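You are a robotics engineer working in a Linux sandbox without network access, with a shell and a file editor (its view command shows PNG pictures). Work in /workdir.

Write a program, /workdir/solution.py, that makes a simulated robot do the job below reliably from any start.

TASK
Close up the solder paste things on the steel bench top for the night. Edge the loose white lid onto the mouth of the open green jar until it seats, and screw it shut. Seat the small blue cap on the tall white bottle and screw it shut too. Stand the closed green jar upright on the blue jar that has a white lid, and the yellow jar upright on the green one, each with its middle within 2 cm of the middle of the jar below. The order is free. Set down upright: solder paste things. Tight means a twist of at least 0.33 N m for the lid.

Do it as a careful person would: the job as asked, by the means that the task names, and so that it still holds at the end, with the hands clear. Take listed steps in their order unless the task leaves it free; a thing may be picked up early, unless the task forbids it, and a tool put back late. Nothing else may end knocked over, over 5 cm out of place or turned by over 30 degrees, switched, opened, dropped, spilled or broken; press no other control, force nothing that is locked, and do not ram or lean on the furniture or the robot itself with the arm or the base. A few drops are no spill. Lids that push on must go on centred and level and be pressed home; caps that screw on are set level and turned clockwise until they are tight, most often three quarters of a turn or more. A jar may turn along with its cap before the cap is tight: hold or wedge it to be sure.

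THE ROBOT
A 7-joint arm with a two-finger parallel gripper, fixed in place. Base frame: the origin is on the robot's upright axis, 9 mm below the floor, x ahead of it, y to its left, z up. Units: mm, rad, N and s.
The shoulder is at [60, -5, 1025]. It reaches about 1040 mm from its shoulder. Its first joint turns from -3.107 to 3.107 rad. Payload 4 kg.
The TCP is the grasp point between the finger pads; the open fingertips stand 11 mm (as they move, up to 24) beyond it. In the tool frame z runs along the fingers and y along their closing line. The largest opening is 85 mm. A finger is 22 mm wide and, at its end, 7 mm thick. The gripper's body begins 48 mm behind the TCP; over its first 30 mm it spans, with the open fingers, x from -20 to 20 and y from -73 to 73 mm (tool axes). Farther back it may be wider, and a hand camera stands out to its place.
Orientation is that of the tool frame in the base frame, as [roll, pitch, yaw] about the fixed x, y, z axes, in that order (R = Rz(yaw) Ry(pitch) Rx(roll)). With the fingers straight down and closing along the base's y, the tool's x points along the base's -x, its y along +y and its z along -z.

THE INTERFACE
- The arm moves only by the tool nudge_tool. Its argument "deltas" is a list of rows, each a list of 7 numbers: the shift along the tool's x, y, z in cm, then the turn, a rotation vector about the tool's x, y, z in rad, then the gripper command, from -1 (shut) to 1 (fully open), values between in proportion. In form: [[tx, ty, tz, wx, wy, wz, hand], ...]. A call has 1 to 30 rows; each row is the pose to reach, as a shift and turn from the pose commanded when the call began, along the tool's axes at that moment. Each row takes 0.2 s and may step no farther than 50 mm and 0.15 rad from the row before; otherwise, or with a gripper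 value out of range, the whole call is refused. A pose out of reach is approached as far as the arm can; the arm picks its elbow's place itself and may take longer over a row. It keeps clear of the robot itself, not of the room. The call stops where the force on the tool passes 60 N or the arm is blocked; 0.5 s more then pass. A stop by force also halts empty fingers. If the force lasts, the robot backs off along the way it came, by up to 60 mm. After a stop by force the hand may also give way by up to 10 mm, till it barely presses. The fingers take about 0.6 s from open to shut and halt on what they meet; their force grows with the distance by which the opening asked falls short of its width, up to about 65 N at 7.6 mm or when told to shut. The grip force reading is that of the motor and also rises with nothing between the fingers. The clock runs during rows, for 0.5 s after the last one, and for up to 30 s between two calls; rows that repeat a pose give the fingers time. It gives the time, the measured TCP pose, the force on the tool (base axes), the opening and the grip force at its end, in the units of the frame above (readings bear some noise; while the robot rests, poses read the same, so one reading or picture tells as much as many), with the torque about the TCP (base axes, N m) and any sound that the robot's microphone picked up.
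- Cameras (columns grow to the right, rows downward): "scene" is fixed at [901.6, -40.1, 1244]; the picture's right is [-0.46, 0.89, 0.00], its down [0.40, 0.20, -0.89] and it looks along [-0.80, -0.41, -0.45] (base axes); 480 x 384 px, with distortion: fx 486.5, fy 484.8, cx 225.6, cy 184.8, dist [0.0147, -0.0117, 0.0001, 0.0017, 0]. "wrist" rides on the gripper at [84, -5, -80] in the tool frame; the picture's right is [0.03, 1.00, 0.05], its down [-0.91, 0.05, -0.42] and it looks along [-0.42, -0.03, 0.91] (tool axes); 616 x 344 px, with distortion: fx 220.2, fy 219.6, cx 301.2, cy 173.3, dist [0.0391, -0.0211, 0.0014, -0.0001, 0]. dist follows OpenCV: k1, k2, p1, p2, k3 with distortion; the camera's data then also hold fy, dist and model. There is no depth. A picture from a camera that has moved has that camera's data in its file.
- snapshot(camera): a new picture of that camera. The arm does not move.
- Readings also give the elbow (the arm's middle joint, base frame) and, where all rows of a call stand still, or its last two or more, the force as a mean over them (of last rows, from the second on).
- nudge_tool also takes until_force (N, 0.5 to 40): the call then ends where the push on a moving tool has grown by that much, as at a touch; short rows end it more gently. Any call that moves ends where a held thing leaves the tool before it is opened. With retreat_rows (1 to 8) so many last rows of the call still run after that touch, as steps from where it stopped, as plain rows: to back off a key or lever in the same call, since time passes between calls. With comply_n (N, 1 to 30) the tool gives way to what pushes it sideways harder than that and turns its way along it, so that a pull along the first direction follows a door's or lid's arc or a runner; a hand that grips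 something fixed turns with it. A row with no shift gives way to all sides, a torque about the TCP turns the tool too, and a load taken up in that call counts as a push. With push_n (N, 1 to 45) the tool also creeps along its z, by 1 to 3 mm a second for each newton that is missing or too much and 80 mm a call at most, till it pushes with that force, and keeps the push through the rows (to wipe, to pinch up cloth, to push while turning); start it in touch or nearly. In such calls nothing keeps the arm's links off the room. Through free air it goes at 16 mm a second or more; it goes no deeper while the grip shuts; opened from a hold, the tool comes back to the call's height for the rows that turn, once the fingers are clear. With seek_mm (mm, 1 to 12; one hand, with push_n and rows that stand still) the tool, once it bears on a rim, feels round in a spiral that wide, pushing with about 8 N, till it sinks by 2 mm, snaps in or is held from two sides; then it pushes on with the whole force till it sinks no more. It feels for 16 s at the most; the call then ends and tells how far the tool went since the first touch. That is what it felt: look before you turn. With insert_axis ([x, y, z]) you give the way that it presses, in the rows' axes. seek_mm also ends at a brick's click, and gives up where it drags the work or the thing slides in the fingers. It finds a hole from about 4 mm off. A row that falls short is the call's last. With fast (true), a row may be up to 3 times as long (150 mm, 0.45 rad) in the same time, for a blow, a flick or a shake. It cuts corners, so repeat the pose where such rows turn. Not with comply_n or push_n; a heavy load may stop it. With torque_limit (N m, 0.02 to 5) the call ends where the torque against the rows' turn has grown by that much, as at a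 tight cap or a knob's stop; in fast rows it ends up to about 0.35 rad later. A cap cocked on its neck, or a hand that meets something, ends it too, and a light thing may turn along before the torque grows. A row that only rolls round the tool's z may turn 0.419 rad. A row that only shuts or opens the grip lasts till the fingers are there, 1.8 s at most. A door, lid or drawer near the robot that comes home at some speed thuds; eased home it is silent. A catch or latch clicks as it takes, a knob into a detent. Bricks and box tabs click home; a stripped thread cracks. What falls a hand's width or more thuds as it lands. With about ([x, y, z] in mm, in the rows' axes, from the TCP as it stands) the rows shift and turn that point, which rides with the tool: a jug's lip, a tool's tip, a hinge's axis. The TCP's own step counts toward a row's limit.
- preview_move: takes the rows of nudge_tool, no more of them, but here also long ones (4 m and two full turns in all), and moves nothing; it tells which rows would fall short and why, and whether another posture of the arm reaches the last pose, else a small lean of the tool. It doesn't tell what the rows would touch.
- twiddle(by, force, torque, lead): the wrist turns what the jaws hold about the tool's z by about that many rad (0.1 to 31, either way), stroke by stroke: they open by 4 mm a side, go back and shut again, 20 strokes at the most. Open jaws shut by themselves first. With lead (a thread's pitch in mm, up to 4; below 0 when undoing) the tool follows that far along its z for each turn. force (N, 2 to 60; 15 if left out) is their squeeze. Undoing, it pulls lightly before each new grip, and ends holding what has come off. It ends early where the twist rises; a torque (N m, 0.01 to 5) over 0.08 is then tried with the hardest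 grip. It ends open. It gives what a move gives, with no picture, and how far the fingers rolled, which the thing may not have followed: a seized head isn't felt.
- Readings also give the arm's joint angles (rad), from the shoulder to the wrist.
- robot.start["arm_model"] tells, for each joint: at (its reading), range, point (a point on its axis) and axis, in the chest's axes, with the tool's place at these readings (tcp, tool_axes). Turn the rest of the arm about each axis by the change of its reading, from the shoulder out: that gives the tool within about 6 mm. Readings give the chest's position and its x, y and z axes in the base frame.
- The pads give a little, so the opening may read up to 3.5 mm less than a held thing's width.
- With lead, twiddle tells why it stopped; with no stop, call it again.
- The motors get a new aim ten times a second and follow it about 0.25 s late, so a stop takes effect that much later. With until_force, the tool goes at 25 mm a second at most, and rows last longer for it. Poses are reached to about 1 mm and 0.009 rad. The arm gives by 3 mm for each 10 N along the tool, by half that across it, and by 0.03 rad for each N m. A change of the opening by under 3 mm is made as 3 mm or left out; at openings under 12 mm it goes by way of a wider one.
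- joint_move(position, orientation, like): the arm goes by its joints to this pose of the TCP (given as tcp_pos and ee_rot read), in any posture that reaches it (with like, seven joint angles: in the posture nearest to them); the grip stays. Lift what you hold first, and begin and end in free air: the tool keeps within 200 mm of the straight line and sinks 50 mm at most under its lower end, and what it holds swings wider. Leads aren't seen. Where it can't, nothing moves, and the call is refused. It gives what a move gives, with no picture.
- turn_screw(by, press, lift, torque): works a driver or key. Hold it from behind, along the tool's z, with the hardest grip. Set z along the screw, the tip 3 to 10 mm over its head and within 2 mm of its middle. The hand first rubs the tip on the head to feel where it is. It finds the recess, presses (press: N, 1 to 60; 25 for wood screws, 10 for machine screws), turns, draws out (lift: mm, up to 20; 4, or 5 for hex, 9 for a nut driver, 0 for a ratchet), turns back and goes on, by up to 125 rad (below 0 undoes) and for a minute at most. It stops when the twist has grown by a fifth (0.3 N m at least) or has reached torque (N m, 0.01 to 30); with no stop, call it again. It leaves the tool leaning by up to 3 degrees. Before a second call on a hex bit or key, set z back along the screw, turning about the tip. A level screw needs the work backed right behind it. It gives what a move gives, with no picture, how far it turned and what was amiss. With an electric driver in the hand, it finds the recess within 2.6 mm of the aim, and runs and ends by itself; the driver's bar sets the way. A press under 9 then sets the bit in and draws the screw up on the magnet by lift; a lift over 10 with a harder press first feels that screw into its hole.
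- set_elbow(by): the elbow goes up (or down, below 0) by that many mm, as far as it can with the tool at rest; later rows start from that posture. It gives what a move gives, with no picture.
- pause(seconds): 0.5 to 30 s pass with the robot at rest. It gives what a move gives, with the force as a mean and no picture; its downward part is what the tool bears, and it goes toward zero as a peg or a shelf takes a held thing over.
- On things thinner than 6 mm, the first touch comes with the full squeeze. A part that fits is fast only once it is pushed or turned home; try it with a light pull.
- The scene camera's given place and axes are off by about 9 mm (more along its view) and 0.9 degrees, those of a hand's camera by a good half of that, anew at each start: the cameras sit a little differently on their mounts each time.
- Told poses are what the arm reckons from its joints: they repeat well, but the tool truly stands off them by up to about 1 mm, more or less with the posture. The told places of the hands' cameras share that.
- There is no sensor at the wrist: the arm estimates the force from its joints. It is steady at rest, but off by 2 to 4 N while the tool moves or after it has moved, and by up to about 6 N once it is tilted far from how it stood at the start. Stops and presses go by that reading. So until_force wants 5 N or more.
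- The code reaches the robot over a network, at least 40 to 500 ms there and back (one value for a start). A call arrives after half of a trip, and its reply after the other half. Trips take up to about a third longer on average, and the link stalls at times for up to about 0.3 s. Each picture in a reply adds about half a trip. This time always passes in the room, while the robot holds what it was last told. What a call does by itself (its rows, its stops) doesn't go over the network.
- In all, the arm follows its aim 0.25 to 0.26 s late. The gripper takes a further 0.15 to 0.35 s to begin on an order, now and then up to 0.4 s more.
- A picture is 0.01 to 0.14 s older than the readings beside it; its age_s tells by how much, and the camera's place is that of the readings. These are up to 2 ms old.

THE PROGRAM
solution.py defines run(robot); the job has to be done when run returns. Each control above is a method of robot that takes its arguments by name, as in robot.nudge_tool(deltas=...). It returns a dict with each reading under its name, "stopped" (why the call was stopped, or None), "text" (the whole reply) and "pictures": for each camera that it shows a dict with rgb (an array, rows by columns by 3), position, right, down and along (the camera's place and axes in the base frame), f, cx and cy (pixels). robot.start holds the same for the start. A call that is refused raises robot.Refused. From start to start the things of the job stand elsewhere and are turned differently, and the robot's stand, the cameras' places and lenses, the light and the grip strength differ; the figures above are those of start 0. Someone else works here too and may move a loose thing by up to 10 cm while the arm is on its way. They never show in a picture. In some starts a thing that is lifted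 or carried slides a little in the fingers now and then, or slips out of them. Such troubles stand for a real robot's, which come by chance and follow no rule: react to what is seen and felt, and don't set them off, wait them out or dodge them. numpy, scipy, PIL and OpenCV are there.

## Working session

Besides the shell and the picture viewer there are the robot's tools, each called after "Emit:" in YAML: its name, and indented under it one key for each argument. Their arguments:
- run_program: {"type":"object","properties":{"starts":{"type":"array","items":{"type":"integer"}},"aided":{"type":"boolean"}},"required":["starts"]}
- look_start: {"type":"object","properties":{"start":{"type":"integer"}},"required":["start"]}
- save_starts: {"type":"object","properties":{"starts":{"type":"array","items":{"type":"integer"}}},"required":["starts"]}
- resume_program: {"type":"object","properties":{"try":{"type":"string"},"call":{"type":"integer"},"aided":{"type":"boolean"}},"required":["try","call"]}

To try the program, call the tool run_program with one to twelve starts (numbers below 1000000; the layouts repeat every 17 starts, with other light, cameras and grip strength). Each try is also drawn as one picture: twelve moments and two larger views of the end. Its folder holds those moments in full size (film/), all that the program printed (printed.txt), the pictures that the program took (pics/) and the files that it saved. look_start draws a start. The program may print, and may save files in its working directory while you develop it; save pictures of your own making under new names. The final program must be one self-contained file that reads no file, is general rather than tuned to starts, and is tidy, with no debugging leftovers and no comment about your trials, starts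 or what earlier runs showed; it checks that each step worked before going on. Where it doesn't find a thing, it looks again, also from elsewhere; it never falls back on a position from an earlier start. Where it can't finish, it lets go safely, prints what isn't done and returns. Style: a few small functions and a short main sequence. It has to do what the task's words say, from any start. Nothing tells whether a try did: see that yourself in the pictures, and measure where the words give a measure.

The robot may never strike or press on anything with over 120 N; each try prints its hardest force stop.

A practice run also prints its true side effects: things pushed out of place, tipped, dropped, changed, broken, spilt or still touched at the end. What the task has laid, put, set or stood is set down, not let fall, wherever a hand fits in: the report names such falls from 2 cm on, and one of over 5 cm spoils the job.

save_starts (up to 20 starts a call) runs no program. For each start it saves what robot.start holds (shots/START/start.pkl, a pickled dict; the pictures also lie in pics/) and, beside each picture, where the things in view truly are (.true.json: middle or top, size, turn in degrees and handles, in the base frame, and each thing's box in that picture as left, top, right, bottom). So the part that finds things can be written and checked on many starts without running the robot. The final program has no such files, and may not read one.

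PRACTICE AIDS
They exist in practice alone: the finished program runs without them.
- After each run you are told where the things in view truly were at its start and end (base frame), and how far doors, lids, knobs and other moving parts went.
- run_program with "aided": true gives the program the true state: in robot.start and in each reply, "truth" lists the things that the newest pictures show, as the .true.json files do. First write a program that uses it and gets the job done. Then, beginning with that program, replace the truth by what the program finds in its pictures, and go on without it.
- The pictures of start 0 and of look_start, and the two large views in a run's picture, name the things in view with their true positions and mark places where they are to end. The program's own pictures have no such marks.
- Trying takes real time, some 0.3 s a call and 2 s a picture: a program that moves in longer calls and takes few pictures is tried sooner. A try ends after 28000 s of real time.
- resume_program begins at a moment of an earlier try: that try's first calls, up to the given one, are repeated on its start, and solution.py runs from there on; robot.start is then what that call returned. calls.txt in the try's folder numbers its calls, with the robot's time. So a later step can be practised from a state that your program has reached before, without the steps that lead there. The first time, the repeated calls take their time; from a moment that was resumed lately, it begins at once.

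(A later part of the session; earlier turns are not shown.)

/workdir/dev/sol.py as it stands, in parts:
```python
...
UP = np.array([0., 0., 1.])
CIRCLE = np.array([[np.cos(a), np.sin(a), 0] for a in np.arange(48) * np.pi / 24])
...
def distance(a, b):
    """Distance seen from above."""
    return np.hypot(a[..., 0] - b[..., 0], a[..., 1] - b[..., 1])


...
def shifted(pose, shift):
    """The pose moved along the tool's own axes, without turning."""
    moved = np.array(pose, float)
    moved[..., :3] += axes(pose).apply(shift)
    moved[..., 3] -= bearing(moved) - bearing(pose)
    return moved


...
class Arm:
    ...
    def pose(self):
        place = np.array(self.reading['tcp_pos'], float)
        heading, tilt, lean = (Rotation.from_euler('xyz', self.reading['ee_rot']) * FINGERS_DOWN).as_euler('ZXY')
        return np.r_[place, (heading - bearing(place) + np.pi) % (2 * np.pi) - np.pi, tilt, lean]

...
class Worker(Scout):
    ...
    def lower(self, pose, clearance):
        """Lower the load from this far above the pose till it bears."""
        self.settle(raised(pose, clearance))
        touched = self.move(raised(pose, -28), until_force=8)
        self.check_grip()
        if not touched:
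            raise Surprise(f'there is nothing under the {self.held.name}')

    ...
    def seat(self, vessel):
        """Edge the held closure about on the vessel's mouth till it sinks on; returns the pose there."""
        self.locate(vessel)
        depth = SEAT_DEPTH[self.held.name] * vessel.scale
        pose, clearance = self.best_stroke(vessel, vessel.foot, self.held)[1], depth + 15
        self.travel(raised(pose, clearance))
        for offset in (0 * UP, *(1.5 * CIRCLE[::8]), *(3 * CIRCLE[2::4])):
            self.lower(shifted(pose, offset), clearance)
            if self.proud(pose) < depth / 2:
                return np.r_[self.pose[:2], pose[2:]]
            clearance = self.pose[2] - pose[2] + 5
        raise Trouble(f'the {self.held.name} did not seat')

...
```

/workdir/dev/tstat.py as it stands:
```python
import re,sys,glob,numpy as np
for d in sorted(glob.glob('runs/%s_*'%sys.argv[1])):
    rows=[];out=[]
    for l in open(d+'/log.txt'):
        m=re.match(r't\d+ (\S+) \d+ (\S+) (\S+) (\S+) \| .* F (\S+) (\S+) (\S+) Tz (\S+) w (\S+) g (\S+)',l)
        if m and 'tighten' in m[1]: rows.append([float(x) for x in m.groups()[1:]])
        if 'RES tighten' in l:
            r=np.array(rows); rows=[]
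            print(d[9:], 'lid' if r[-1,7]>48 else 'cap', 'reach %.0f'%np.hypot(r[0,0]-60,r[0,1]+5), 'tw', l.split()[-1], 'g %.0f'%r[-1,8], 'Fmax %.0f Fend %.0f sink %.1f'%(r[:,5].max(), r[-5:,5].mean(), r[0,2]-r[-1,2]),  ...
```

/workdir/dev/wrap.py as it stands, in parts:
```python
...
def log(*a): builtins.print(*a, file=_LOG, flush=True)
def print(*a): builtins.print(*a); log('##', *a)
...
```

```bash
cd /workdir; python3 dev/tstat.py 022 | cut -c1-200; grep -c blocked runs/022_*/log.txt; grep -nE '##|RES proud|rim_rise|TRUE' runs/022_start17/log.txt | cut -c1-120 | sed -n 1,75p
```

```text
start17 cap reach 582 tw 0.61 g 49 Fmax 55 Fend 50 sink 1.5 T -0.07 0.00 0.00 0.12 0.26 0.01 0.40 0.34 0.38 0.26 0.29 0.57 0.36 0.58
start17 lid reach 559 tw 0.45 g 50 Fmax 55 Fend 53 sink 1.1 T -0.17 -0.16 -0.21 0.03 0.03 0.22 0.04 0.02 0.08 0.11 0.22 0.08 0.22 0.20 0.31 0.18
start22 cap reach 560 tw 0.58 g 66 Fmax 44 Fend 35 sink 0.5 T -0.23 -0.33 0.07 0.11 0.29 0.15 0.25 0.34 0.35
start22 lid reach 561 tw 0.32 g 65 Fmax 55 Fend 54 sink 1.0 T 0.05 0.06 0.23 0.12 0.15 0.26 0.22 0.27 0.19 0.14 0.18 0.44 0.34 0.24 0.34 0.31
start22 lid reach 562 tw 0.42 g 66 Fmax 55 Fend 54 sink 1.5 T -0.09 -0.10 0.24 0.01 -0.22 0.04 0.10 0.07 0.20 0.25 0.21 0.34 0.36 0.33 0.26 0.45
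start37 cap reach 408 tw 0.59 g 31 Fmax 51 Fend 48 sink 5.4 T 0.09 0.09 0.26 0.23 0.40 0.33 0.38 0.45 0.63 0.60 0.51 0.67 0.73
start37 lid reach 553 tw 0.33 g 31 Fmax 44 Fend 37 sink 4.3 T 0.13 0.06 0.16 0.08 0.27 0.15 0.22 0.17 0.33 0.54
start37 lid reach 551 tw 0.36 g 31 Fmax 47 Fend 43 sink 7.3 T 0.10 0.07 0.30 0.20 0.17 0.13 0.34 0.30 0.35 0.55 0.49 0.38
start37 lid reach 551 tw 0.24 g 30 Fmax 48 Fend 45 sink 4.5 T 0.04 -0.01 0.25 0.17 0.20 0.21 0.27 0.24 0.26 0.21 0.27 0.25
start37 lid reach 601 tw 0.38 g 0 Fmax 56 Fend 55 sink 96.5 T 0.02 0.03 -0.14 0.07 0.04 0.08 0.14 0.37 0.32 0.36 0.47 0.24 0.39 0.31 0.28 0.26 0.27 0.20 0.34 0.33 0.51
start38 cap reach 667 tw 0.4 g 88 Fmax 47 Fend 33 sink -0.1 T 0.10 0.00 0.14 0.25 0.36 0.40 0.36 0.42 0.55 0.49 0.12
start38 cap reach 668 tw 0.47 g 88 Fmax 44 Fend 32 sink 0.2 T -0.04 -0.02 0.20 0.39 0.30 0.26 0.34 0.40 0.38 0.43 0.10
start38 lid reach 559 tw 0.29 g 89 Fmax 54 Fend 54 sink 0.5 T 0.05 0.11 0.16 0.13 0.31 0.29 0.24 0.18 0.33 0.36 0.27 0.35 0.35 0.35 0.37 0.26
start38 lid reach 558 tw 0.36 g 87 Fmax 56 Fend 54 sink 0.1 T 0.01 -0.06 0.18 0.26 0.22 0.32 0.30 0.28 0.24 0.29 0.26 0.28 0.31 0.29 0.38 0.26
start38 lid reach 560 tw 0.41 g 89 Fmax 57 Fend 54 sink 0.1 T 0.05 0.09 0.34 0.32 0.24 0.10 0.26 0.26 0.17 0.33 0.47 0.41 0.30 0.23 0.41 0.40
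start38 lid reach 594 tw 0.28 g 0 Fmax 55 Fend 54 sink 103.6 T -0.05 -0.03 -0.07 0.03 0.17 0.12 0.00 0.15 0.34 0.26 0.20 0.09 0.14 0.20 0.31 0.27 0.35 0.39 0.35 0.42 0.38
start42 cap reach 523 tw 0.58 g 68 Fmax 54 Fend 49 sink 0.5 T 0.09 -0.14 0.19 0.16 0.42 0.47 0.50 0.52 0.46 0.52 0.60 0.55 0.62
start42 lid reach 553 tw 0.55 g 69 Fmax 37 Fend 32 sink 0.1 T 0.04 0.15 0.04 0.31 0.59 0.58 0.65
start48 cap reach 406 tw 0.49 g 39 Fmax 45 Fend 39 sink 7.3 T 0.05 0.11 0.45 0.41 0.55 0.49 0.49 0.53 0.56 0.48 0.23
start48 lid reach 591 tw 0.17 g 39 Fmax 38 Fend 34 sink 5.6 T 0.18 0.18 0.19 0.14 0.27 0.22 0.27 0.27 0.23
start48 lid reach 589 tw 0.28 g 40 Fmax 46 Fend 41 sink 4.5 T 0.06 0.08 0.33 0.33 0.19 0.32 0.27 0.26 0.32 0.47 0.32
start48 lid reach 589 tw 0.32 g 40 Fmax 48 Fend 42 sink 10.2 T 0.02 0.00 0.22 0.27 0.15 0.25 0.28 0.27 0.28 0.37 0.37 0.25
start48 lid reach 587 tw 0.49 g 1 Fmax 56 Fend 54 sink 108.8 T 0.04 0.03 0.10 0.09 -0.13 0.01 -0.04 -0.04 0.07 -0.02 0.12 0.21 0.26 0.38 0.28 0.33 0.32 0.29 0.37 0.38 0.43 0.51 0.56 0.58
runs/022_start17/log.txt:0
runs/022_start22/log.txt:0
runs/022_start37/log.txt:0
runs/022_start38/log.txt:2
runs/022_start42/log.txt:0
runs/022_start48/log.txt:0
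61:   TRUE 26 lid [  84. -629.  996.] tilt 0 rel [-0.5  0.2 14.4]
69:   TRUE 27 lid [  16. -585.  943.] tilt 0 rel [-0.  -0.1 14.4]
70:   rim_rise 0 err [-0.1   0.1   5.43]
71:   RES proud [] -1.79
121:## The cap is screwed on with about 0.61 N m.
125:   TRUE 28 bottle [  14. -586.  853.] tilt 0 rel [347.4 192.1  33.9]
126:   TRUE 28 lid [  14. -586.  940.] tilt 0 rel [347.  192.1 -53.1]
156:   TRUE 31 te jar [ 322. -500.  792.] tilt 0 rel [  46.4 -115.    40.8]
171:   TRUE 33 lid [ 396. -471.  872.] tilt 0 rel [ 0.4 -0.  15.1]
179:   TRUE 34 lid [ 322. -500.  832.] tilt 1 rel [-0.4  0.1 15.1]
180:   rim_rise 0 err [-0.3  -0.2  13.05]
181:   RES proud [] 6.6
185:   rim_rise 0 err [-0.5   0.3  -1.85]
186:   RES proud [] 6.7
192:   rim_rise 0 err [ 0.2   0.3  -2.05]
193:   RES proud [] 6.5
197:   rim_rise 1 err [-0.2  -0.3   0.15]
198:   RES proud [] 7.7
202:   rim_rise 1 err [ 0.2   0.6  14.15]
203:   RES proud [] 7.7
207:   rim_rise 1 err [-0.1   0.5  -0.35]
208:   RES proud [] 7.2
212:   rim_rise 1 err [ 0.2  -0.2  -0.65]
213:   RES proud [] 7.9
218:   TRUE 41 lid [ 319. -502.  832.] tilt 0 rel [ 0.8 -0.2 15.2]
219:   rim_rise 1 err [0.4  0.7  0.15]
220:   RES proud [] 7.7
224:   rim_rise 1 err [-0.5   0.5  -1.15]
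225:   RES proud [] 7.4
230:   TRUE 43 lid [ 318. -499.  832.] tilt 0 rel [ 0.7 -0.  15. ]
231:   rim_rise 0 err [ 0.4   0.5  -2.05]
232:   RES proud [] 6.5
237:   rim_rise 1 err [ 0.6   0.7  -1.35]
238:   RES proud [] 7.2
242:   TRUE 45 lid [ 321. -497.  832.] tilt 0 rel [-0.1  0.2 14.9]
243:   rim_rise 0 err [ 0.1  -0.3  -2.15]
244:   RES proud [] 6.4
248:   rim_rise 0 err [-0.1   0.1  -2.15]
249:   RES proud [] 6.4
254:   rim_rise 1 err [ 0.4   0.4  -0.95]
255:   RES proud [] 7.6
261:   rim_rise 0 err [ 0.4   0.4  -1.95]
262:   RES proud [] 6.6
266:   rim_rise 0 err [ 0.   -0.1  -1.95]
267:   RES proud [] 6.6
272:   rim_rise 0 err [-0.2  -0.1  -1.85]
273:   RES proud [] 6.7
279:   rim_rise 0 err [-0.1  -0.2  -1.85]
280:   RES proud [] 6.7
284:   rim_rise 0 err [-0.2   0.6  -1.95]
285:   RES proud [] 6.6
286:## Trouble: the lid did not seat.
321:   TRUE 57 lid [ 322. -500.  824.] tilt 0 rel [-0.5 -0.1 15.8]
322:   rim_rise 2 err [-0.4  -0.2   7.75]
323:   RES proud [] 1.3
376:## The lid is screwed on with about 0.45 N m.
379:   TRUE 58 te jar [ 320. -502.  792.] tilt 0 rel [80.2 -5.2 98.6]
380:   TRUE 58 lid [ 320. -502.  822.] tilt 0 rel [80.2 -5.  68.6]
397:   TRUE 60 te jar [ 485. -299.  873.] tilt 0 rel [-0.9  0.2 16.9]
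398:   TRUE 60 lid [ 485. -299.  903.] tilt 0 rel [ -0.9   0.2 -13.1]
409:   TRUE 61 te jar [ 429. -359.  862.] tilt 0 rel [79.6 -5.4 99.9]
410:   TRUE 61 lid [ 429. -359.  892.] tilt 0 rel [79.6 -5.4 69.9]
412:## The green jar stands on the blue jar, 1 mm off its middle.
424:## Trouble: the yellow jar is not in the fingers.
444:   TRUE 67 te jar [ 476. -295.  944.] tilt 0 rel [-0.6 -0.4 17.6]
445:   TRUE 67 lid [ 476. -295.  974.] tilt 0 rel [ -0.6  -0.4 -12.4]
456:   TRUE 68 te jar [ 428. -360.  933.] tilt 0 rel [ 80.   -5.9 100.8]
457:   TRUE 68 lid [ 428. -360.  963.] tilt 0 rel [80.  -5.7 70.8]
459:## The yellow jar stands on the green jar, 1 mm off its middle.
```

```bash
cd /workdir; awk '/lid is tightened/{f=1} f{print} /green jar stands/{exit}' runs/022_start38/log.txt | cut -c1-150; grep -E 'retighten.*(wring>move|approach|clamp|wring>press|let_go)' runs/022_start38/log.txt | cut -c1-150
```

```text
## The lid is tightened to about 0.41 N m.
t653 stack>pick>locate>look_down_on>travel>move 2 273.9 -524.8 867.2 | -2.63 -0.020 -0.026 F -0.4 -0.9 -1.5 Tz -0.03 w 85.0 g 0.1 q7 -2.16 ez 1280  st
t655 stack>pick>locate>look_down_on>travel>move 8 359.6 -521.0 867.6 | -2.01 -0.001 -0.005 F -1.0 0.5 0.0 Tz 0.0 w 85.0 g 0.0 q7 -1.66 ez 1279  stops 
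t656 stack>pick>locate>look_down_on>travel>move 1 357.0 -520.5 858.2 | -2.00 0.001 0.003 F -0.3 0.1 -0.4 Tz 0.01 w 85.0 g 0.1 q7 -1.63 ez 1278  stops 
   pic 52 stack>pick>locate>look_down_on>look
   pinpoint green jar [ 275.3 -524.3  803.3] [-0.8  0.4  0. ] err [-0.5  1.1  2.3]
t659 stack>pick>approach>grip 1 357.2 -520.1 858.8 | -2.00 0.001 0.003 F -0.3 0.3 -0.3 Tz 0.03 w 79.9 g 0.2 q7 -1.63 ez 1278  stops so far: 2
t663 stack>pick>approach>travel>move 9 275.0 -524.2 842.5 | -2.75 -0.004 0.002 F -0.1 0.2 -0.6 Tz 0.02 w 79.9 g 0.1 q7 -2.24 ez 1274  stops so far: 2
   pic 53 stack>pick>look
   pinpoint green jar [ 274.5 -523.9  803.3] [-0.4 -0.4  0. ] err [-0.9  0.7  2.3]
t666 stack>pick>grasp>move 2 274.6 -523.3 784.5 | -2.75 0.002 -0.005 F -1.1 -0.6 0.6 Tz 0.16 w 79.9 g 0.1 q7 -2.20 ez 1247  stops so far: 2
t667 stack>pick>grasp>settle>move 1 274.3 -524.3 786.4 | -2.74 0.002 0.005 F 0.6 0.0 0.2 Tz 0.03 w 79.9 g 0.2 q7 -2.19 ez 1249  stops so far: 2
t668 stack>pick>grasp>settle>move 1 273.9 -524.1 784.5 | -2.75 -0.004 -0.003 F -1.0 -0.3 -0.4 Tz 0.11 w 79.9 g 0.0 q7 -2.20 ez 1246  stops so far: 2
t669 stack>pick>grasp>settle>move 1 275.6 -523.7 785.9 | -2.75 0.002 0.005 F -1.1 1.2 -0.4 Tz 0.03 w 79.9 g 0.1 q7 -2.20 ez 1249  stops so far: 2
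t671 stack>pick>grasp>grip 1 275.6 -523.8 786.6 | -2.75 0.005 0.005 F -1.6 -0.1 2.6 Tz -0.02 w 60.5 g 89.3 q7 -2.20 ez 1249  stops so far: 2
t672 stack>pick>grasp>move 1 273.7 -523.2 808.4 | -2.75 -0.002 -0.002 F -0.5 0.1 -6.4 Tz -0.07 w 60.5 g 88.9 q7 -2.22 ez 1259  stops so far: 2
t674 stack>locate>look_down_on>travel>move 4 273.9 -524.2 902.5 | -2.75 -0.001 -0.004 F -0.5 -0.6 -6.8 Tz 0.06 w 60.5 g 89.1 q7 -2.29 ez 1297  stops s
t678 stack>locate>look_down_on>travel>move 15 456.8 -435.7 901.3 | -1.64 -0.001 0.002 F -0.4 0.3 -6.8 Tz -0.05 w 60.5 g 89.1 q7 -1.35 ez 1309  stops s
t680 stack>locate>look_down_on>travel>move 2 457.5 -436.2 859.0 | -1.64 0.001 0.004 F -0.4 0.2 -5.7 Tz 0.13 w 60.5 g 89.7 q7 -1.32 ez 1293  stops so f
   pic 54 stack>locate>look_down_on>look
   TRUE 54 te jar [ 457. -437.  840.] tilt 0 rel [ 1.  -0.2 19.3]
   TRUE 54 lid [ 457. -437.  870.] tilt 0 rel [  0.9  -0.3 -10.7]
   pinpoint blue jar [ 390.  -485.   803.3] [ 0.4 -0.4  0. ] err [-0.6  0.6  2.3]
t682 stack>set_down>travel>move 2 457.3 -436.1 899.7 | -1.64 -0.001 0.003 F -1.2 0.2 -6.4 Tz -0.08 w 60.5 g 89.2 q7 -1.34 ez 1307  stops so far: 2
t685 stack>set_down>travel>move 11 391.9 -485.5 899.5 | -2.74 0.002 0.000 F 0.5 1.0 -5.7 Tz 0.04 w 60.5 g 89.0 q7 -2.32 ez 1287  stops so far: 2
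t687 stack>set_down>travel>move 1 389.6 -485.3 879.8 | -2.75 0.004 0.000 F -0.7 0.6 -4.8 Tz 0.11 w 60.5 g 88.4 q7 -2.31 ez 1280  stops so far: 2
t688 stack>set_down>lower>settle>move 1 390.8 -485.2 880.5 | -2.75 0.004 0.000 F -0.4 0.1 -5.5 Tz 0.06 w 60.5 g 89.0 q7 -2.31 ez 1280  stops so far: 2
t690 stack>set_down>lower>move 2 390.7 -485.9 856.5 | -2.75 0.002 0.000 F -0.5 0.6 -4.8 Tz 0.12 w 60.5 g 88.9 q7 -2.30 ez 1271 stopped in row 2: the f
t691 stack>set_down>let_go>grip 1 390.5 -485.9 857.4 | -2.75 -0.004 -0.000 F -1.0 0.1 0.2 Tz 0.11 w 80.3 g 0.0 q7 -2.29 ez 1271  stops so far: 2
t692 stack>set_down>let_go>move 3 390.1 -485.7 918.8 | -2.75 -0.002 0.000 F -0.9 0.4 -1.3 Tz -0.02 w 80.3 g 0.0 q7 -2.34 ez 1293  stops so far: 2
t693 stack>set_down>let_go>grip 1 389.9 -485.7 918.6 | -2.75 -0.004 0.000 F -0.8 0.4 -1.0 Tz -0.01 w 85.3 g 0.1 q7 -2.34 ez 1293  stops so far: 2
t695 stack>locate>look_down_on>travel>move 5 467.4 -515.6 927.2 | -2.58 0.004 -0.001 F -1.7 0.3 -0.7 Tz 0.08 w 85.3 g 0.1 q7 -2.31 ez 1243  stops so f
   pic 55 stack>locate>look_down_on>look
   TRUE 55 te jar [ 395. -479.  837.] tilt 0 rel [80.6 10.7 90.5]
   TRUE 55 lid [ 395. -479.  867.] tilt 0 rel [80.6 10.6 60.5]
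   pinpoint green jar [ 390.4  -485.4   872.79] [4.4 7.2 0. ] err [-0.2   0.8   1.79]
t697 stack>locate>look_down_on>travel>move 1 472.8 -508.3 928.2 | -2.57 -0.004 -0.004 F -0.5 0.3 -0.6 Tz 0.03 w 85.3 g 0.0 q7 -2.30 ez 1244  stops so 
   pic 56 stack>locate>look_down_on>look
   pinpoint green jar [ 394.8  -478.2   872.79] [0. 0. 0.] err [-0.2   0.8   1.79]
## The green jar stands on the blue jar, 8 mm off its middle.
t615 retighten>wring>approach>grip 1 358.6 -518.9 857.8 | -2.01 -0.004 -0.002 F -0.2 1.0 -0.2 Tz -0.03 w 85.0 g 0.0 q7 -1.65 ez 1278  stops so far: 2
t616 retighten>wring>approach>travel>move 1 358.5 -519.1 874.1 | -2.01 -0.004 -0.004 F -0.9 0.2 0.2 Tz -0.07 w 85.0 g 0.0 q7 -1.66 ez 1284  stops so f
t619 retighten>wring>approach>travel>move 9 275.0 -521.4 874.7 | -1.25 -0.002 0.000 F 0.6 -0.5 -0.8 Tz 0.03 w 85.0 g 0.0 q7 -0.95 ez 1318  stops so fa
t621 retighten>wring>approach>travel>move 2 275.1 -522.0 829.6 | -1.25 -0.004 0.000 F 0.4 1.2 -0.4 Tz 0.17 w 85.0 g 0.0 q7 -0.93 ez 1300  stops so far
t625 retighten>wring>move 3 275.6 -522.5 755.2 | -1.25 0.006 -0.006 F -1.7 0.7 0.3 Tz 0.12 w 85.0 g 0.1 q7 -0.88 ez 1265 stopped in row 3: the force o
t633 retighten>wring>tighten>clamp>press 8 276.1 -525.3 754.8 | -1.25 0.005 -0.014 F -2.4 0.2 28.6 Tz 0.0 w 85.0 g 0.0 q7 -0.89 ez 1263  stops so far:
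t649 retighten>wring>press 8 275.3 -524.3 755.0 | -2.64 -0.013 -0.017 F -0.5 0.7 8.7 Tz 0.1 w 85.0 g 0.1 q7 -2.09 ez 1228  stops so far: 2
t650 retighten>wring>let_go>grip 1 275.3 -524.3 755.0 | -2.64 -0.013 -0.017 F -0.4 0.7 8.6 Tz 0.13 w 85.0 g 0.0 q7 -2.09 ez 1228  stops so far: 2
t651 retighten>wring>let_go>move 3 274.3 -524.6 822.6 | -2.64 -0.020 -0.024 F -0.7 0.6 -0.6 Tz 0.05 w 85.0 g 0.1 q7 -2.14 ez 1261  stops so far: 2
t652 retighten>wring>let_go>grip 1 274.4 -524.7 822.9 | -2.64 -0.020 -0.024 F -1.5 0.6 -0.9 Tz 0.07 w 85.0 g 0.2 q7 -2.14 ez 1261  stops so far: 2
```

```bash
cd /workdir; sed -n '170,215p;312,330p' runs/022_start17/log.txt | grep -v rim_rise | cut -c1-140 | sed 's/close>seat>//'; cat > dev/t_seat.py <<'E'
import pickle,glob,sys,numpy as np
np.set_printoptions(precision=1,suppress=True)
for d in sorted(glob.glob('runs/01[6-9]_*')+glob.glob('runs/02[2-9]_*')):
    try: P=pickle.load(open(d+'/pics.pkl','rb'))['pics']
    except Exception: continue
    out=[]
    for p in P:
        if 'seat>proud' in p['tag'] and p['truth']:
            tcp=np.array(p['reading']['tcp_pos']); T=[t for t in p['truth'] if 'foot_top_z' in t and np.hypot(*(tcp[:2]-t['centre'][:2]))<12]
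            L=[t for t in T if t['name']=='lid']; V=[t for t in T if t['name']=='solder paste jar']
            if L and V: out.append('%d/%d'%((L[0]['yaw']-V[0]['yaw'])%360, V[0]['foot_top_z'][1]-L[0]['foot_top_z'][0]))
    print(d[5:],*out)
E
python3 dev/t_seat.py
```

```text
   pic 33 locate>look_down_on>look
   TRUE 33 lid [ 396. -471.  872.] tilt 0 rel [ 0.4 -0.  15.1]
   pinpoint open jar [ 321.73 -500.03  824.96] [-0.4  0.4  0. ] err [-0.67  0.37 -0.04]
t369 travel>move 1 396.8 -471.3 901.9 | -1.89 0.002 0.002 F -0.3 -1.0 -1.6 Tz -0.18 w 51.3 g 27.6 q7 -1.55 ez 1312 
t371 travel>move 8 321.6 -500.6 902.4 | -1.25 -0.000 -0.002 F 1.5 -0.5 -1.9 Tz -0.12 w 51.3 g 27.9 q7 -0.97 ez 1328 
t373 travel>move 2 321.0 -498.9 862.3 | -1.25 -0.000 0.000 F 0.0 -1.7 -0.4 Tz -0.09 w 51.3 g 28.2 q7 -0.95 ez 1316 
t374 lower>settle>move 1 321.9 -499.7 863.9 | -1.25 -0.000 -0.002 F 0.5 -2.6 -1.4 Tz -0.12 w 51.3 g 28.0 q7 -0.95 ez 1316 
t376 lower>move 2 321.7 -500.2 847.1 | -1.26 0.009 0.000 F -0.6 -0.6 -0.7 Tz -0.19 w 51.3 g 28.1 q7 -0.94 ez 1311 stopped in row 
   pic 34 proud>look
   TRUE 34 lid [ 322. -500.  832.] tilt 1 rel [-0.4  0.1 15.1]
   RES proud [] 6.6
t377 lower>settle>move 1 320.1 -500.5 852.3 | -1.24 -0.007 0.000 F 0.7 -1.1 -0.6 Tz -0.1 w 51.3 g 28.2 q7 -0.94 ez 1310 
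t378 lower>move 2 320.5 -500.7 847.2 | -1.25 -0.006 -0.001 F 0.0 -1.5 1.0 Tz -0.32 w 51.3 g 27.9 q7 -0.94 ez 1308 stopped in row 
   pic 35 proud>look
   RES proud [] 6.7
t380 lower>settle>move 1 319.7 -498.6 851.5 | -1.25 0.002 0.000 F 1.0 -1.3 -2.5 Tz -0.24 w 51.3 g 27.6 q7 -0.94 ez 1313 
t380 lower>settle>move 1 319.2 -499.6 852.6 | -1.24 0.002 0.000 F 0.2 -1.5 -1.8 Tz -0.15 w 51.3 g 27.8 q7 -0.94 ez 1313 
t381 lower>settle>move 1 320.9 -499.5 852.3 | -1.25 0.002 0.000 F 0.6 -1.6 -1.0 Tz -0.21 w 51.3 g 27.9 q7 -0.94 ez 1312 
t383 lower>move 2 320.2 -499.7 847.0 | -1.24 0.002 0.000 F -0.9 -2.1 1.0 Tz -0.09 w 51.3 g 27.7 q7 -0.93 ez 1310 stopped in row 1
   pic 36 proud>look
   RES proud [] 6.5
t384 lower>settle>move 1 321.4 -498.3 851.6 | -1.26 -0.007 0.000 F 1.6 -2.2 -1.7 Tz -0.22 w 51.3 g 28.0 q7 -0.95 ez 1311 
t385 lower>move 2 320.8 -498.3 847.2 | -1.26 -0.000 -0.002 F 0.9 -1.2 0.2 Tz -0.07 w 51.3 g 28.0 q7 -0.94 ez 1310 stopped in row 
   pic 37 proud>look
   RES proud [] 7.7
t386 lower>settle>move 1 322.6 -498.1 852.7 | -1.25 0.001 0.007 F -0.6 -1.2 -2.7 Tz -0.06 w 51.3 g 28.2 q7 -0.94 ez 1312 
t388 lower>move 2 322.2 -498.4 847.2 | -1.25 0.001 0.007 F 0.0 -1.5 -0.1 Tz -0.1 w 51.3 g 28.0 q7 -0.94 ez 1310 stopped in row 1:
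   pic 38 proud>look
   RES proud [] 7.7
t389 lower>settle>move 1 322.6 -499.8 852.2 | -1.25 0.000 -0.002 F 1.0 -1.3 -2.1 Tz -0.04 w 51.3 g 28.3 q7 -0.94 ez 1311 
t390 lower>move 2 322.9 -499.5 846.7 | -1.25 -0.002 -0.002 F -0.8 -1.4 -0.7 Tz 0.04 w 51.3 g 28.0 q7 -0.94 ez 1309 stopped in row
   pic 39 proud>look
   RES proud [] 7.2
t391 lower>settle>move 1 321.9 -501.5 851.9 | -1.25 -0.002 -0.002 F -0.5 -0.8 -2.7 Tz -0.16 w 51.3 g 27.5 q7 -0.95 ez 1310 
t393 lower>move 2 322.2 -501.2 847.4 | -1.25 -0.002 -0.002 F -0.1 -2.1 0.6 Tz -0.29 w 51.3 g 27.7 q7 -0.95 ez 1308 stopped in row
   pic 40 proud>look
   RES proud [] 7.9
t394 lower>settle>move 1 318.1 -501.7 852.1 | -1.25 -0.002 -0.001 F 0.8 -1.5 -1.0 Tz -0.2 w 51.3 g 27.1 q7 -0.94 ez 1311 
t395 lower>settle>move 1 318.8 -500.9 852.1 | -1.24 -0.002 -0.002 F 0.2 -1.1 -1.5 Tz -0.12 w 51.3 g 28.4 q7 -0.94 ez 1311 
t478 locate>look_down_on>travel>move 12 326.6 -373.8 886.5 | -1.89 0.001 -0.005 F 0.0 -2.4 -0.8 Tz -0.13 w 51.3 g 29.4 q7 -1.47 e
t480 locate>look_down_on>travel>move 5 396.4 -472.5 885.6 | -1.88 -0.008 0.000 F -0.3 0.1 -1.8 Tz -0.18 w 51.3 g 29.6 q7 -1.53 ez
   pic 56 locate>look_down_on>look
   pinpoint open jar [ 321.73 -500.43  824.96] [0. 0. 0.] err [-0.27 -0.43 -0.04]
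t482 travel>move 1 396.5 -472.6 902.4 | -1.88 -0.004 0.002 F 0.5 -1.9 -2.4 Tz -0.03 w 51.3 g 29.8 q7 -1.54 ez 1308 
t484 travel>move 8 321.5 -500.8 901.3 | -1.25 0.002 0.003 F 1.9 -0.8 -1.2 Tz -0.01 w 51.3 g 29.2 q7 -0.95 ez 1326 
t486 travel>move 2 321.6 -499.9 862.5 | -1.25 0.001 0.003 F 0.4 -1.6 1.1 Tz -0.39 w 51.3 g 29.0 q7 -0.93 ez 1313 
t488 lower>move 2 321.6 -500.2 839.8 | -1.25 0.001 -0.003 F 0.4 -1.7 0.4 Tz -0.14 w 51.3 g 29.1 q7 -0.92 ez 1304 stopped in row 2
   pic 57 proud>look
   TRUE 57 lid [ 322. -500.  824.] tilt 0 rel [-0.5 -0.1 15.8]
   RES proud [] 1.3
t491 close>screw>turn_back>press 8 321.7 -500.2 839.8 | -1.25 -0.002 -0.005 F -0.5 -2.2 7.8 Tz -0.08 w 51.3 g 29.5 q7 -0.92 ez 1304 
t493 close>screw>turn_back>grip 1 321.6 -500.2 839.8 | -1.25 -0.002 -0.003 F 0.2 -2.5 0.3 Tz -0.08 w 66.4 g 0.0 q7 -0.92 ez 1304 
t494 close>screw>turn_back>move 1 321.5 -498.8 838.4 | -1.25 -0.002 -0.003 F 0.3 -1.3 -0.4 Tz -0.21 w 66.4 g 0.0 q7 -0.92 ez 1305 
t494 close>screw>turn_back>settle>move 1 321.7 -500.5 841.0 | -1.25 -0.002 0.005 F -0.3 -1.1 -1.5 Tz -0.17 w 66.4 g 0.1 q7 -0.92 ez 1304 
t496 close>screw>stroke>clamp>grip 1 321.5 -500.4 840.9 | -1.25 -0.002 0.005 F -0.3 -1.3 -1.5 Tz -0.16 w 51.3 g 49.4 q7 -0.92 ez 1304 
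t498 close>screw>stroke>clamp>press 8 321.8 -500.9 840.9 | -1.26 -0.001 0.004 F -1.2 -0.5 22.7 Tz -0.25 w 51.3 g 50.1 q7 -0.92 ez 1304 
t501 close>screw>stroke 8 321.7 -500.5 839.9 | -2.75 0.001 0.004 F 0.7 -3.1 21.2 Tz -0.07 w 51.3 g 50.1 q7 -2.23 ez 1273 
016_start12
016_start17
016_start19
016_start20
016_start21
016_start22
016_start23
016_start25
016_start27
016_start28
016_start30
016_start32
017_start12
017_start17
017_start22
017_start23
017_start28
017_start30
018_start1
018_start3
018_start9
019_start12 114/0 113/0 114/0 114/0 114/10
019_start17 148/0 148/8
019_start22 302/8
019_start28 352/9
019_start30 212/9
019_start37 314/9
019_start38 45/8
019_start41 305/9
019_start42 149/1 148/8
019_start43 159/9
019_start48 203/9
019_start50 142/8
022_start17 260/0 260/0 260/0 260/0 260/0 260/0 260/0 260/0 260/0 260/0 260/0 260/0 260/0 260/0 260/0 260/0 260/0 260/0 260/0 260/8
022_start22 325/0 324/0 325/9
022_start37 322/9
022_start38 283/0 283/0 283/0 283/0 283/0 283/0 283/0 283/0 283/0 283/0 283/0 283/1 283/1 282/0 282/1 282/0 282/8
022_start42 132/0 132/0 132/8
022_start48 203/9
```

```bash
cd /workdir; cat > dev/t_seat2.py <<'E'
import re,glob,sys,numpy as np
for d in sorted(glob.glob('runs/01[6-9]_*')+glob.glob('runs/02[2-9]_*')):
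    if d[5:8]<sys.argv[1]: continue
    pts=[];aim=None;out=[]
    for l in open(d+'/log.txt'):
        m=re.match(r'\s+pinpoint (open jar|bottle) \[(.*?)\] \[(.*?)\]',l)
        if m: aim=(np.array(m[2].split(),float)+np.array(m[3].split(),float))[:2]; kind=m[1][:3]
        m=re.match(r't\d+ (\S+) \d+ (\S+) (\S+) (\S+) \|',l)
        if m and m[1].endswith('seat>lower>move'): pts.append('(%.1f %.1f)'%tuple(np.array([m[2],m[3]],float)-aim))
        if pts and ('screw' in l or '##' in l): out.append(kind+''.join(pts)); pts=[]
    print(d[5:],*out)
E
python3 dev/t_seat2.py 016
```

```text
016_start12
016_start17
016_start19
016_start20
016_start21
016_start22
016_start23
016_start25
016_start27
016_start28
016_start30
016_start32
017_start12 bot(0.3 -0.8) ope(-0.3 -0.4)(0.1 -2.1)
017_start17 bot(0.0 0.3) ope(0.8 0.2)
017_start22 bot(-0.4 -0.1) ope(0.2 0.2)
017_start23 bot(-0.1 -0.5) ope(-0.2 0.5)
017_start28 bot(0.7 -0.1)(-1.1 -1.8)(-1.8 0.0)(-1.0 1.0)(0.8 1.2)
017_start30 bot(1.3 0.7) ope(-0.0 -0.4)
018_start1
018_start3
018_start9
019_start12 bot(-0.9 1.1) ope(0.0 -0.5)(-0.2 -1.1)(-1.1 -0.3)(-0.4 0.4)(-0.5 1.5)
019_start17 bot(0.3 0.3) ope(-0.1 0.1)(-0.0 1.1)
019_start22 bot(-0.1 -0.2) ope(-0.1 -0.4)
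019_start28 bot(-0.1 -0.2) ope(0.3 -0.1)
019_start30 bot(0.0 0.4) ope(-0.4 -0.1)
019_start37 bot(-0.3 -1.0) ope(-0.1 -0.4)
019_start38 bot(-0.3 0.3) ope(-0.2 -0.3)
019_start41 bot(-0.1 0.8) ope(-0.2 0.1)
019_start42 bot(-0.3 0.3) ope(0.0 0.0)(1.1 1.3)
019_start43 bot(1.5 0.0) ope(0.1 0.1)
019_start48 bot(-0.1 0.5) ope(0.6 -0.1)
019_start50 bot(0.7 -0.8) ope(0.3 0.3)
022_start17 bot(-0.4 0.5) ope(0.4 -0.6)(-0.8 -1.1)(-1.1 -0.1)(-0.5 1.3)(0.9 1.2)(1.6 0.1)(0.9 -1.6)(-1.9 -1.7)(-3.8 0.1)(-2.9 1.1)(-1.7 2.3)(-0.2 2.3)(1.6 2.7)(3.1 1.0)(3.1 0.0)(2.7 -0.5)(1.5 -2.5)(0.6 -2.6)(-1.5 -2.8) ope(-0.1 0.2)
022_start22 bot(-0.9 -0.1) ope(-0.5 -0.2)(-1.0 -0.9)(-0.6 0.5)
022_start37 bot(0.0 0.9) ope(0.1 -0.4)
022_start38 bot(0.8 0.1) ope(0.9 -0.1)(-1.4 -1.1)(-1.1 -0.1)(-0.9 1.8)(1.6 1.0)(1.1 -2.0)(0.4 -2.2)(-2.8 -1.0)(-2.9 0.1)(-1.4 0.7)(-0.9 2.0)(0.9 3.0)(1.4 1.9)(3.2 1.0)(3.4 -0.2)(3.6 -1.8)(1.1 -2.7)
022_start42 bot(0.9 -0.1) ope(0.4 -0.8)(-1.4 -0.7)(-1.3 0.7)
022_start48 bot(-0.1 0.1) ope(0.4 -0.4)
```

```bash
cd /workdir; python3 - <<'E'
s=open('dev/sol.py').read()
def rep(a,b):
    global s
    assert s.count(a)==1,a
    s=s.replace(a,b)
rep('''        for offset in (0 * UP, *(1.5 * CIRCLE[::8]), *(3 * CIRCLE[2::4])):
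            self.lower(shifted(pose, offset), clearance)
''','''        untried = pose[:3] + np.vstack([radius * CIRCLE for radius in np.arange(0, 6, .25)])
        for _ in range(30):
            self.lower(np.r_[untried[0], pose[3:]], clearance)
''')
rep('''            clearance = self.pose[2] - pose[2] + 5
''','''            untried, clearance = untried[distance(untried, self.pose) > .8], self.pose[2] - pose[2] + 5
''')
open('dev/sol.py','w').write(s)
E
cat dev/knock.py; cat dev/sol.py dev/knock.py dev/wrap.py > solution.py
```

```text
# ================= test: lay things over, forget it, and let the program put them right
def _knock(worker, thing, turns, yaw):
    home = thing.foot.copy()
    spot = worker.free_spot(thing, lambda foot: worker.best_tipping(thing, foot))
    cost, y = worker.best_tipping(thing, spot)
    print('KNOCK', thing.name, turns, spot.round(), round(cost), y)
    worker.pick(thing, spot); worker.set_down(spot)
    for _ in range(turns):
        worker.turn_over(thing, athwart(thing, thing.foot, [y], .56)[0], spot, y, -1.01)
    worker.turn_over(thing, athwart(thing, thing.foot, [y], 0)[0], home, yaw, 0)
    thing.axis, thing.in_doubt = UP, True
def run(robot):
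    worker = Worker(robot)
    attempt(worker, take_stock)
    yellow, blue, green, bottle, cap, lid = worker.things
    rng = np.random.default_rng(int(worker.bench * 100))
    for thing, turns in ((yellow, 1), (cap, 1), (lid, 2)):
        _knock(worker, thing, turns, rng.choice([-1, 1]) * rng.uniform(1.4, 2.7))
        print('RIGHTED', attempt(worker, lambda w, t: None, thing))
```

Emit:
run_program:
  starts: [3,9,4]
  aided: true

```text
start 3: the program crashed; ended at 215 s after 82 calls; force stops 0; side effects: the hand isn't clear of old paste; picture: runs/023_start3/film.png
truly, at the start (base frame, mm): solder paste jar middle [549.0, -444.0, 854.0], turned -145.0 degrees; alcohol bottle middle [234.0, -374.0, 921.0], turned 39.0 degrees; solder paste jar middle [559.0, -156.0, 854.0], turned -161.0 degrees; solder paste jar middle [646.0, -58.0, 854.0], turned 61.0 degrees; lid middle [355.0, -315.0, 828.0], turned 0.0 degrees; lid middle [559.0, -156.0, 887.0], turned -161.0 degrees; lid middle [470.0, -378.0, 825.0], turned 25.0 degrees; viscometer spindle middle [607.0, -574.0, 1071.0], turned to 0.0 degrees (shut 0.0, open 360.0); viscometer power switch middle [537.0, -509.0, 864.0], turned to 0.0 degrees (shut 0.0, open 90.0); lid middle [646.0, -58.0, 887.0], turned 61.0 degrees; viscometer head middle [643.0, -611.0, 1169.0], slid to 0.0 (shut 0.0, open 58.0); paste mixer start button middle [729.0, -238.0, 871.0], slid to -0.0 (shut 0.0, open 4.0)
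truly, at the end (base frame, mm): solder paste jar middle [549.0, -444.0, 854.0], turned -145.0 degrees; alcohol bottle middle [234.0, -374.0, 921.0], turned 39.0 degrees; solder paste jar middle [559.0, -156.0, 854.0], turned -161.0 degrees; solder paste jar middle [555.0, -45.0, 858.0], turned 52.0 degrees; lid middle [559.0, -41.0, 890.0], turned 52.0 degrees; lid middle [559.0, -156.0, 887.0], turned -161.0 degrees; paste mixer start button middle [729.0, -238.0, 871.0], slid to -0.0 (shut 0.0, open 4.0); paste mixer time dial middle [795.0, -158.0, 864.0], turned to 0.0 degrees (shut 0.0, open 180.0); lid middle [355.0, -315.0, 828.0], turned 0.0 degrees; paste mixer power switch middle [865.0, -83.0, 864.0], turned to 0.0 degrees (shut 0.0, open 90.0); lid middle [470.0, -378.0, 825.0], turned 25.0 degrees; spatulas drawer middle [496.0, -301.0, 645.0], slid to 0.0 (shut 0.0, open 374.0); paste spatula middle [405.0, -230.0, 625.0], turned -123.0 degrees; paste mixer lid middle [904.0, -260.0, 1032.0], turned to -0.0 degrees (shut 0.0, open 85.0)
truly, parts that move: viscometer spindle turns from 0 (shut) to 360 (open) degrees: 0 at the start, 0 to 0 on the way, 0 at the end; viscometer power switch turns from 0 (shut) to 90 (open) degrees: 0 at the start, 0 to 0 on the way, 0 at the end; viscometer head slides from 0 (shut) to 58 (open) mm: 0 at the start, 0 to 0 on the way, 0 at the end; paste mixer start button slides from 0 (shut) to 4 (open) mm: -0 at the start, -0 to -0 on the way, -0 at the end; paste mixer time dial turns from 0 (shut) to 180 (open) degrees: 0 at the start, 0 to 0 on the way, 0 at the end; paste mixer lid turns from 0 (shut) to 85 (open) degrees: -0 at the start, -0 to -0 on the way, -0 at the end; spatulas drawer slides from 0 (shut)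 to 374 (open) mm: 0 at the start, 0 to 0 on the way, 0 at the end; paste mixer power switch turns from 0 (shut) to 90 (open) degrees: 0 at the start, 0 to 0 on the way, 0 at the end
KNOCK yellow jar 1 [ 429. -248.  817.] 44 -1.0
Traceback (most recent call last):
  File "solution.py", line 1003, in run
    try: _run(_Proxy(robot))
         ~~~~^^^^^^^^^^^^^^^
  File "solution.py", line 938, in run
    _knock(worker, thing, turns, rng.choice([-1, 1]) * rng.uniform(1.4, 2.7))
    ~~~~~~^^^^^^^^^^^^^^^^^^^^^^^^^^^^^^^^^^^^^^^^^^^^^^^^^^^^^^^^^^^^^^^^^^^
  File "solution.py", line 927, in _knock
    worker.pick(thing, spot); worker.set_down(spot)
                              ~~~~~~~~~~~~~~~^^^^^^
  File "solution.py", line 666, in set_down
    self.travel(raised(pose, 25))
    ~~~~~~~~~~~^^^^^^^^^^^^^^^^^^
  File "solution.py", line 467, in travel
    self.check_grip()
    ~~~~~~~~~~~~~~~^^
  File "solution.py", line 478, in check_grip
    raise Trouble(f'the {load.name} is not in the fingers')
<run_path>.Trouble: the yellow jar is not in the fingers

start 9: the program crashed; ended at 502 s after 266 calls; force stops 0; side effects: bench bottle/cap is still touched; picture: runs/023_start9/film.png
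truly, at the start (base frame, mm): solder paste jar middle [357.0, -497.0, 881.0], turned -1.0 degrees; alcohol bottle middle [-2.0, -459.0, 950.0], turned 172.0 degrees; solder paste jar middle [426.0, -368.0, 881.0], turned -177.0 degrees; solder paste jar middle [556.0, -374.0, 881.0], turned -6.0 degrees; lid middle [426.0, -368.0, 915.0], turned -177.0 degrees; lid middle [556.0, -374.0, 915.0], turned -6.0 degrees; lid middle [162.0, -375.0, 855.0], turned 19.0 degrees; paste mixer start button middle [441.0, -571.0, 898.0], slid to -0.0 (shut 0.0, open 4.0); paste mixer time dial middle [546.0, -552.0, 892.0], turned to 0.0 degrees (shut 0.0, open 180.0); lid middle [217.0, -513.0, 851.0], turned 48.0 degrees
truly, at the end (base frame, mm): solder paste jar middle [357.0, -497.0, 881.0], turned -1.0 degrees; alcohol bottle middle [-2.0, -459.0, 950.0], turned 172.0 degrees; solder paste jar middle [426.0, -368.0, 881.0], turned -177.0 degrees; solder paste jar middle [258.0, -391.0, 881.0], turned 135.0 degrees; lid middle [130.0, -399.0, 884.0], turned -33.0 degrees; lid middle [258.0, -391.0, 915.0], turned 135.0 degrees; lid middle [217.0, -513.0, 851.0], turned 48.0 degrees; spatulas drawer middle [218.0, -462.0, 667.0], slid to 0.0 (shut 0.0, open 384.0); paste spatula middle [194.0, -340.0, 645.0], turned -170.0 degrees; viscometer power switch middle [110.0, -651.0, 892.0], turned to 0.0 degrees (shut 0.0, open 90.0); lid middle [426.0, -368.0, 915.0], turned -177.0 degrees; paste mixer start button middle [441.0, -571.0, 898.0], slid to -0.0 (shut 0.0, open 4.0); viscometer spindle middle [120.0, -750.0, 1104.0], turned to 0.0 degrees (shut 0.0, open 360.0); paste mixer time dial middle [546.0, -552.0, 892.0], turned to 0.0 degrees (shut 0.0, open 180.0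)
truly, parts that move: paste mixer start button slides from 0 (shut) to 4 (open) mm: -0 at the start, -0 to -0 on the way, -0 at the end; paste mixer time dial turns from 0 (shut) to 180 (open) degrees: 0 at the start, 0 to 0 on the way, 0 at the end; paste mixer lid turns from 0 (shut) to 85 (open) degrees: -0 at the start, -0 to -0 on the way, -0 at the end; paste mixer power switch turns from 0 (shut) to 90 (open) degrees: 0 at the start, 0 to 0 on the way, 0 at the end; viscometer spindle turns from 0 (shut) to 360 (open) degrees: 0 at the start, 0 to 0 on the way, 0 at the end; viscometer power switch turns from 0 (shut) to 90 (open) degrees: 0 at the start, 0 to 0 on the way, 0 at the end; viscometer head slides from 0 (shut) to 59 (open) mm: 0 at the start, 0 to 0 on the way, 0 at the end; spatulas drawer slides from 0 (shut) to 384 (open) mm: 0 at the start, 0 to 0 on the way, 0 at the end
KNOCK yellow jar 1 [ 259. -391.  843.] 36 -1.0
Trouble: the yellow jar is not standing where it was.
RIGHTED True
KNOCK cap 1 [ 132. -404.  843.] 608 -0.125
Traceback (most recent call last):
  File "solution.py", line 1003, in run
    try: _run(_Proxy(robot))
         ~~~~^^^^^^^^^^^^^^^
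  File "solution.py", line 938, in run
    _knock(worker, thing, turns, rng.choice([-1, 1]) * rng.uniform(1.4, 2.7))
    ~~~~~~^^^^^^^^^^^^^^^^^^^^^^^^^^^^^^^^^^^^^^^^^^^^^^^^^^^^^^^^^^^^^^^^^^^
  File "solution.py", line 929, in _knock
    worker.turn_over(thing, athwart(thing, thing.foot, [y], .56)[0], spot, y, -1.01)
    ~~~~~~~~~~~~~~~~^^^^^^^^^^^^^^^^^^^^^^^^^^^^^^^^^^^^^^^^^^^^^^^^^^^^^^^^^^^^^^^^
  File "solution.py", line 689, in turn_over
    self.lower(goal, 25)
    ~~~~~~~~~~^^^^^^^^^^
  File "solution.py", line 652, in lower
    self.settle(raised(pose, clearance))
    ~~~~~~~~~~~^^^^^^^^^^^^^^^^^^^^^^^^^
  File "solution.py", line 397, in settle
    raise Trouble('the hand did not get to its place')
<run_path>.Trouble: the hand did not get to its place

start 4: the program ran to its end; ended at 1148 s after 540 calls; force stops 0; side effects: none; picture: runs/023_start4/film.png
truly, at the start (base frame, mm): solder paste jar middle [344.0, -590.0, 767.0], turned -136.0 degrees; alcohol bottle middle [144.0, -668.0, 828.0], turned 40.0 degrees; solder paste jar middle [390.0, -484.0, 767.0], turned 150.0 degrees; solder paste jar middle [504.0, -516.0, 767.0], turned -9.0 degrees; lid middle [150.0, -414.0, 744.0], turned -53.0 degrees; viscometer spindle middle [-23.0, -741.0, 963.0], turned to 0.0 degrees (shut 0.0, open 360.0); lid middle [184.0, -554.0, 741.0], turned -62.0 degrees; viscometer head middle [-29.0, -786.0, 1051.0], slid to 0.0 (shut 0.0, open 52.0); viscometer power switch middle [-14.0, -654.0, 777.0], turned to 0.0 degrees (shut 0.0, open 90.0); paste mixer start button middle [285.0, -643.0, 782.0], slid to -0.0 (shut 0.0, open 4.0); lid middle [390.0, -484.0, 797.0], turned 150.0 degrees; paste mixer lid middle [365.0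, -780.0, 928.0], turned to -0.0 degrees (shut 0.0, open 85.0); paste mixer time dial middle [378.0, -646.0, 777.0], turned to 0.0 degrees (shut 0.0, open 180.0)
truly, at the end (base frame, mm): 
truly, parts that move: viscometer spindle turns from 0 (shut) to 360 (open) degrees: 0 at the start, 0 to 0 on the way, 0 at the end; viscometer head slides from 0 (shut) to 52 (open) mm: 0 at the start, 0 to 0 on the way, 0 at the end; viscometer power switch turns from 0 (shut) to 90 (open) degrees: 0 at the start, 0 to 0 on the way, 0 at the end; paste mixer start button slides from 0 (shut) to 4 (open) mm: -0 at the start, -0 to -0 on the way, -0 at the end; paste mixer lid turns from 0 (shut) to 85 (open) degrees: -0 at the start, -0 to -0 on the way, -0 at the end; paste mixer time dial turns from 0 (shut) to 180 (open) degrees: 0 at the start, 0 to 0 on the way, 0 at the end; paste mixer power switch turns from 0 (shut) to 90 (open) degrees: 0 at the start, 0 to 0 on the way, 0 at the end; spatulas drawer slides from 0 (shut) to 337 (open) mm: 0 at the start, 0 to 0 on the way, 0 at the end
KNOCK yellow jar 1 [ 279. -455.  734.] 416 1.5
Trouble: the yellow jar is not standing where it was.
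RIGHTED True
KNOCK cap 1 [ 150. -415.  734.] 3 1.75
Trouble: the cap is not standing where it was.
RIGHTED True
KNOCK lid 2 [ 177. -532.  734.] 125 1.375
Trouble: the lid is upside down.
Trouble: the lid is not in the fingers.
Trouble: the lid is not in the fingers.
Trouble: the lid is not in the fingers.
Trouble: the lid is not in the fingers.
Trouble: the lid is not in the fingers.
Trouble: the lid is not in the fingers.
Trouble: the lid is not in the fingers.
Trouble: the lid is not in the fingers.
Trouble: the lid is not in the fingers.
RIGHTED False
```

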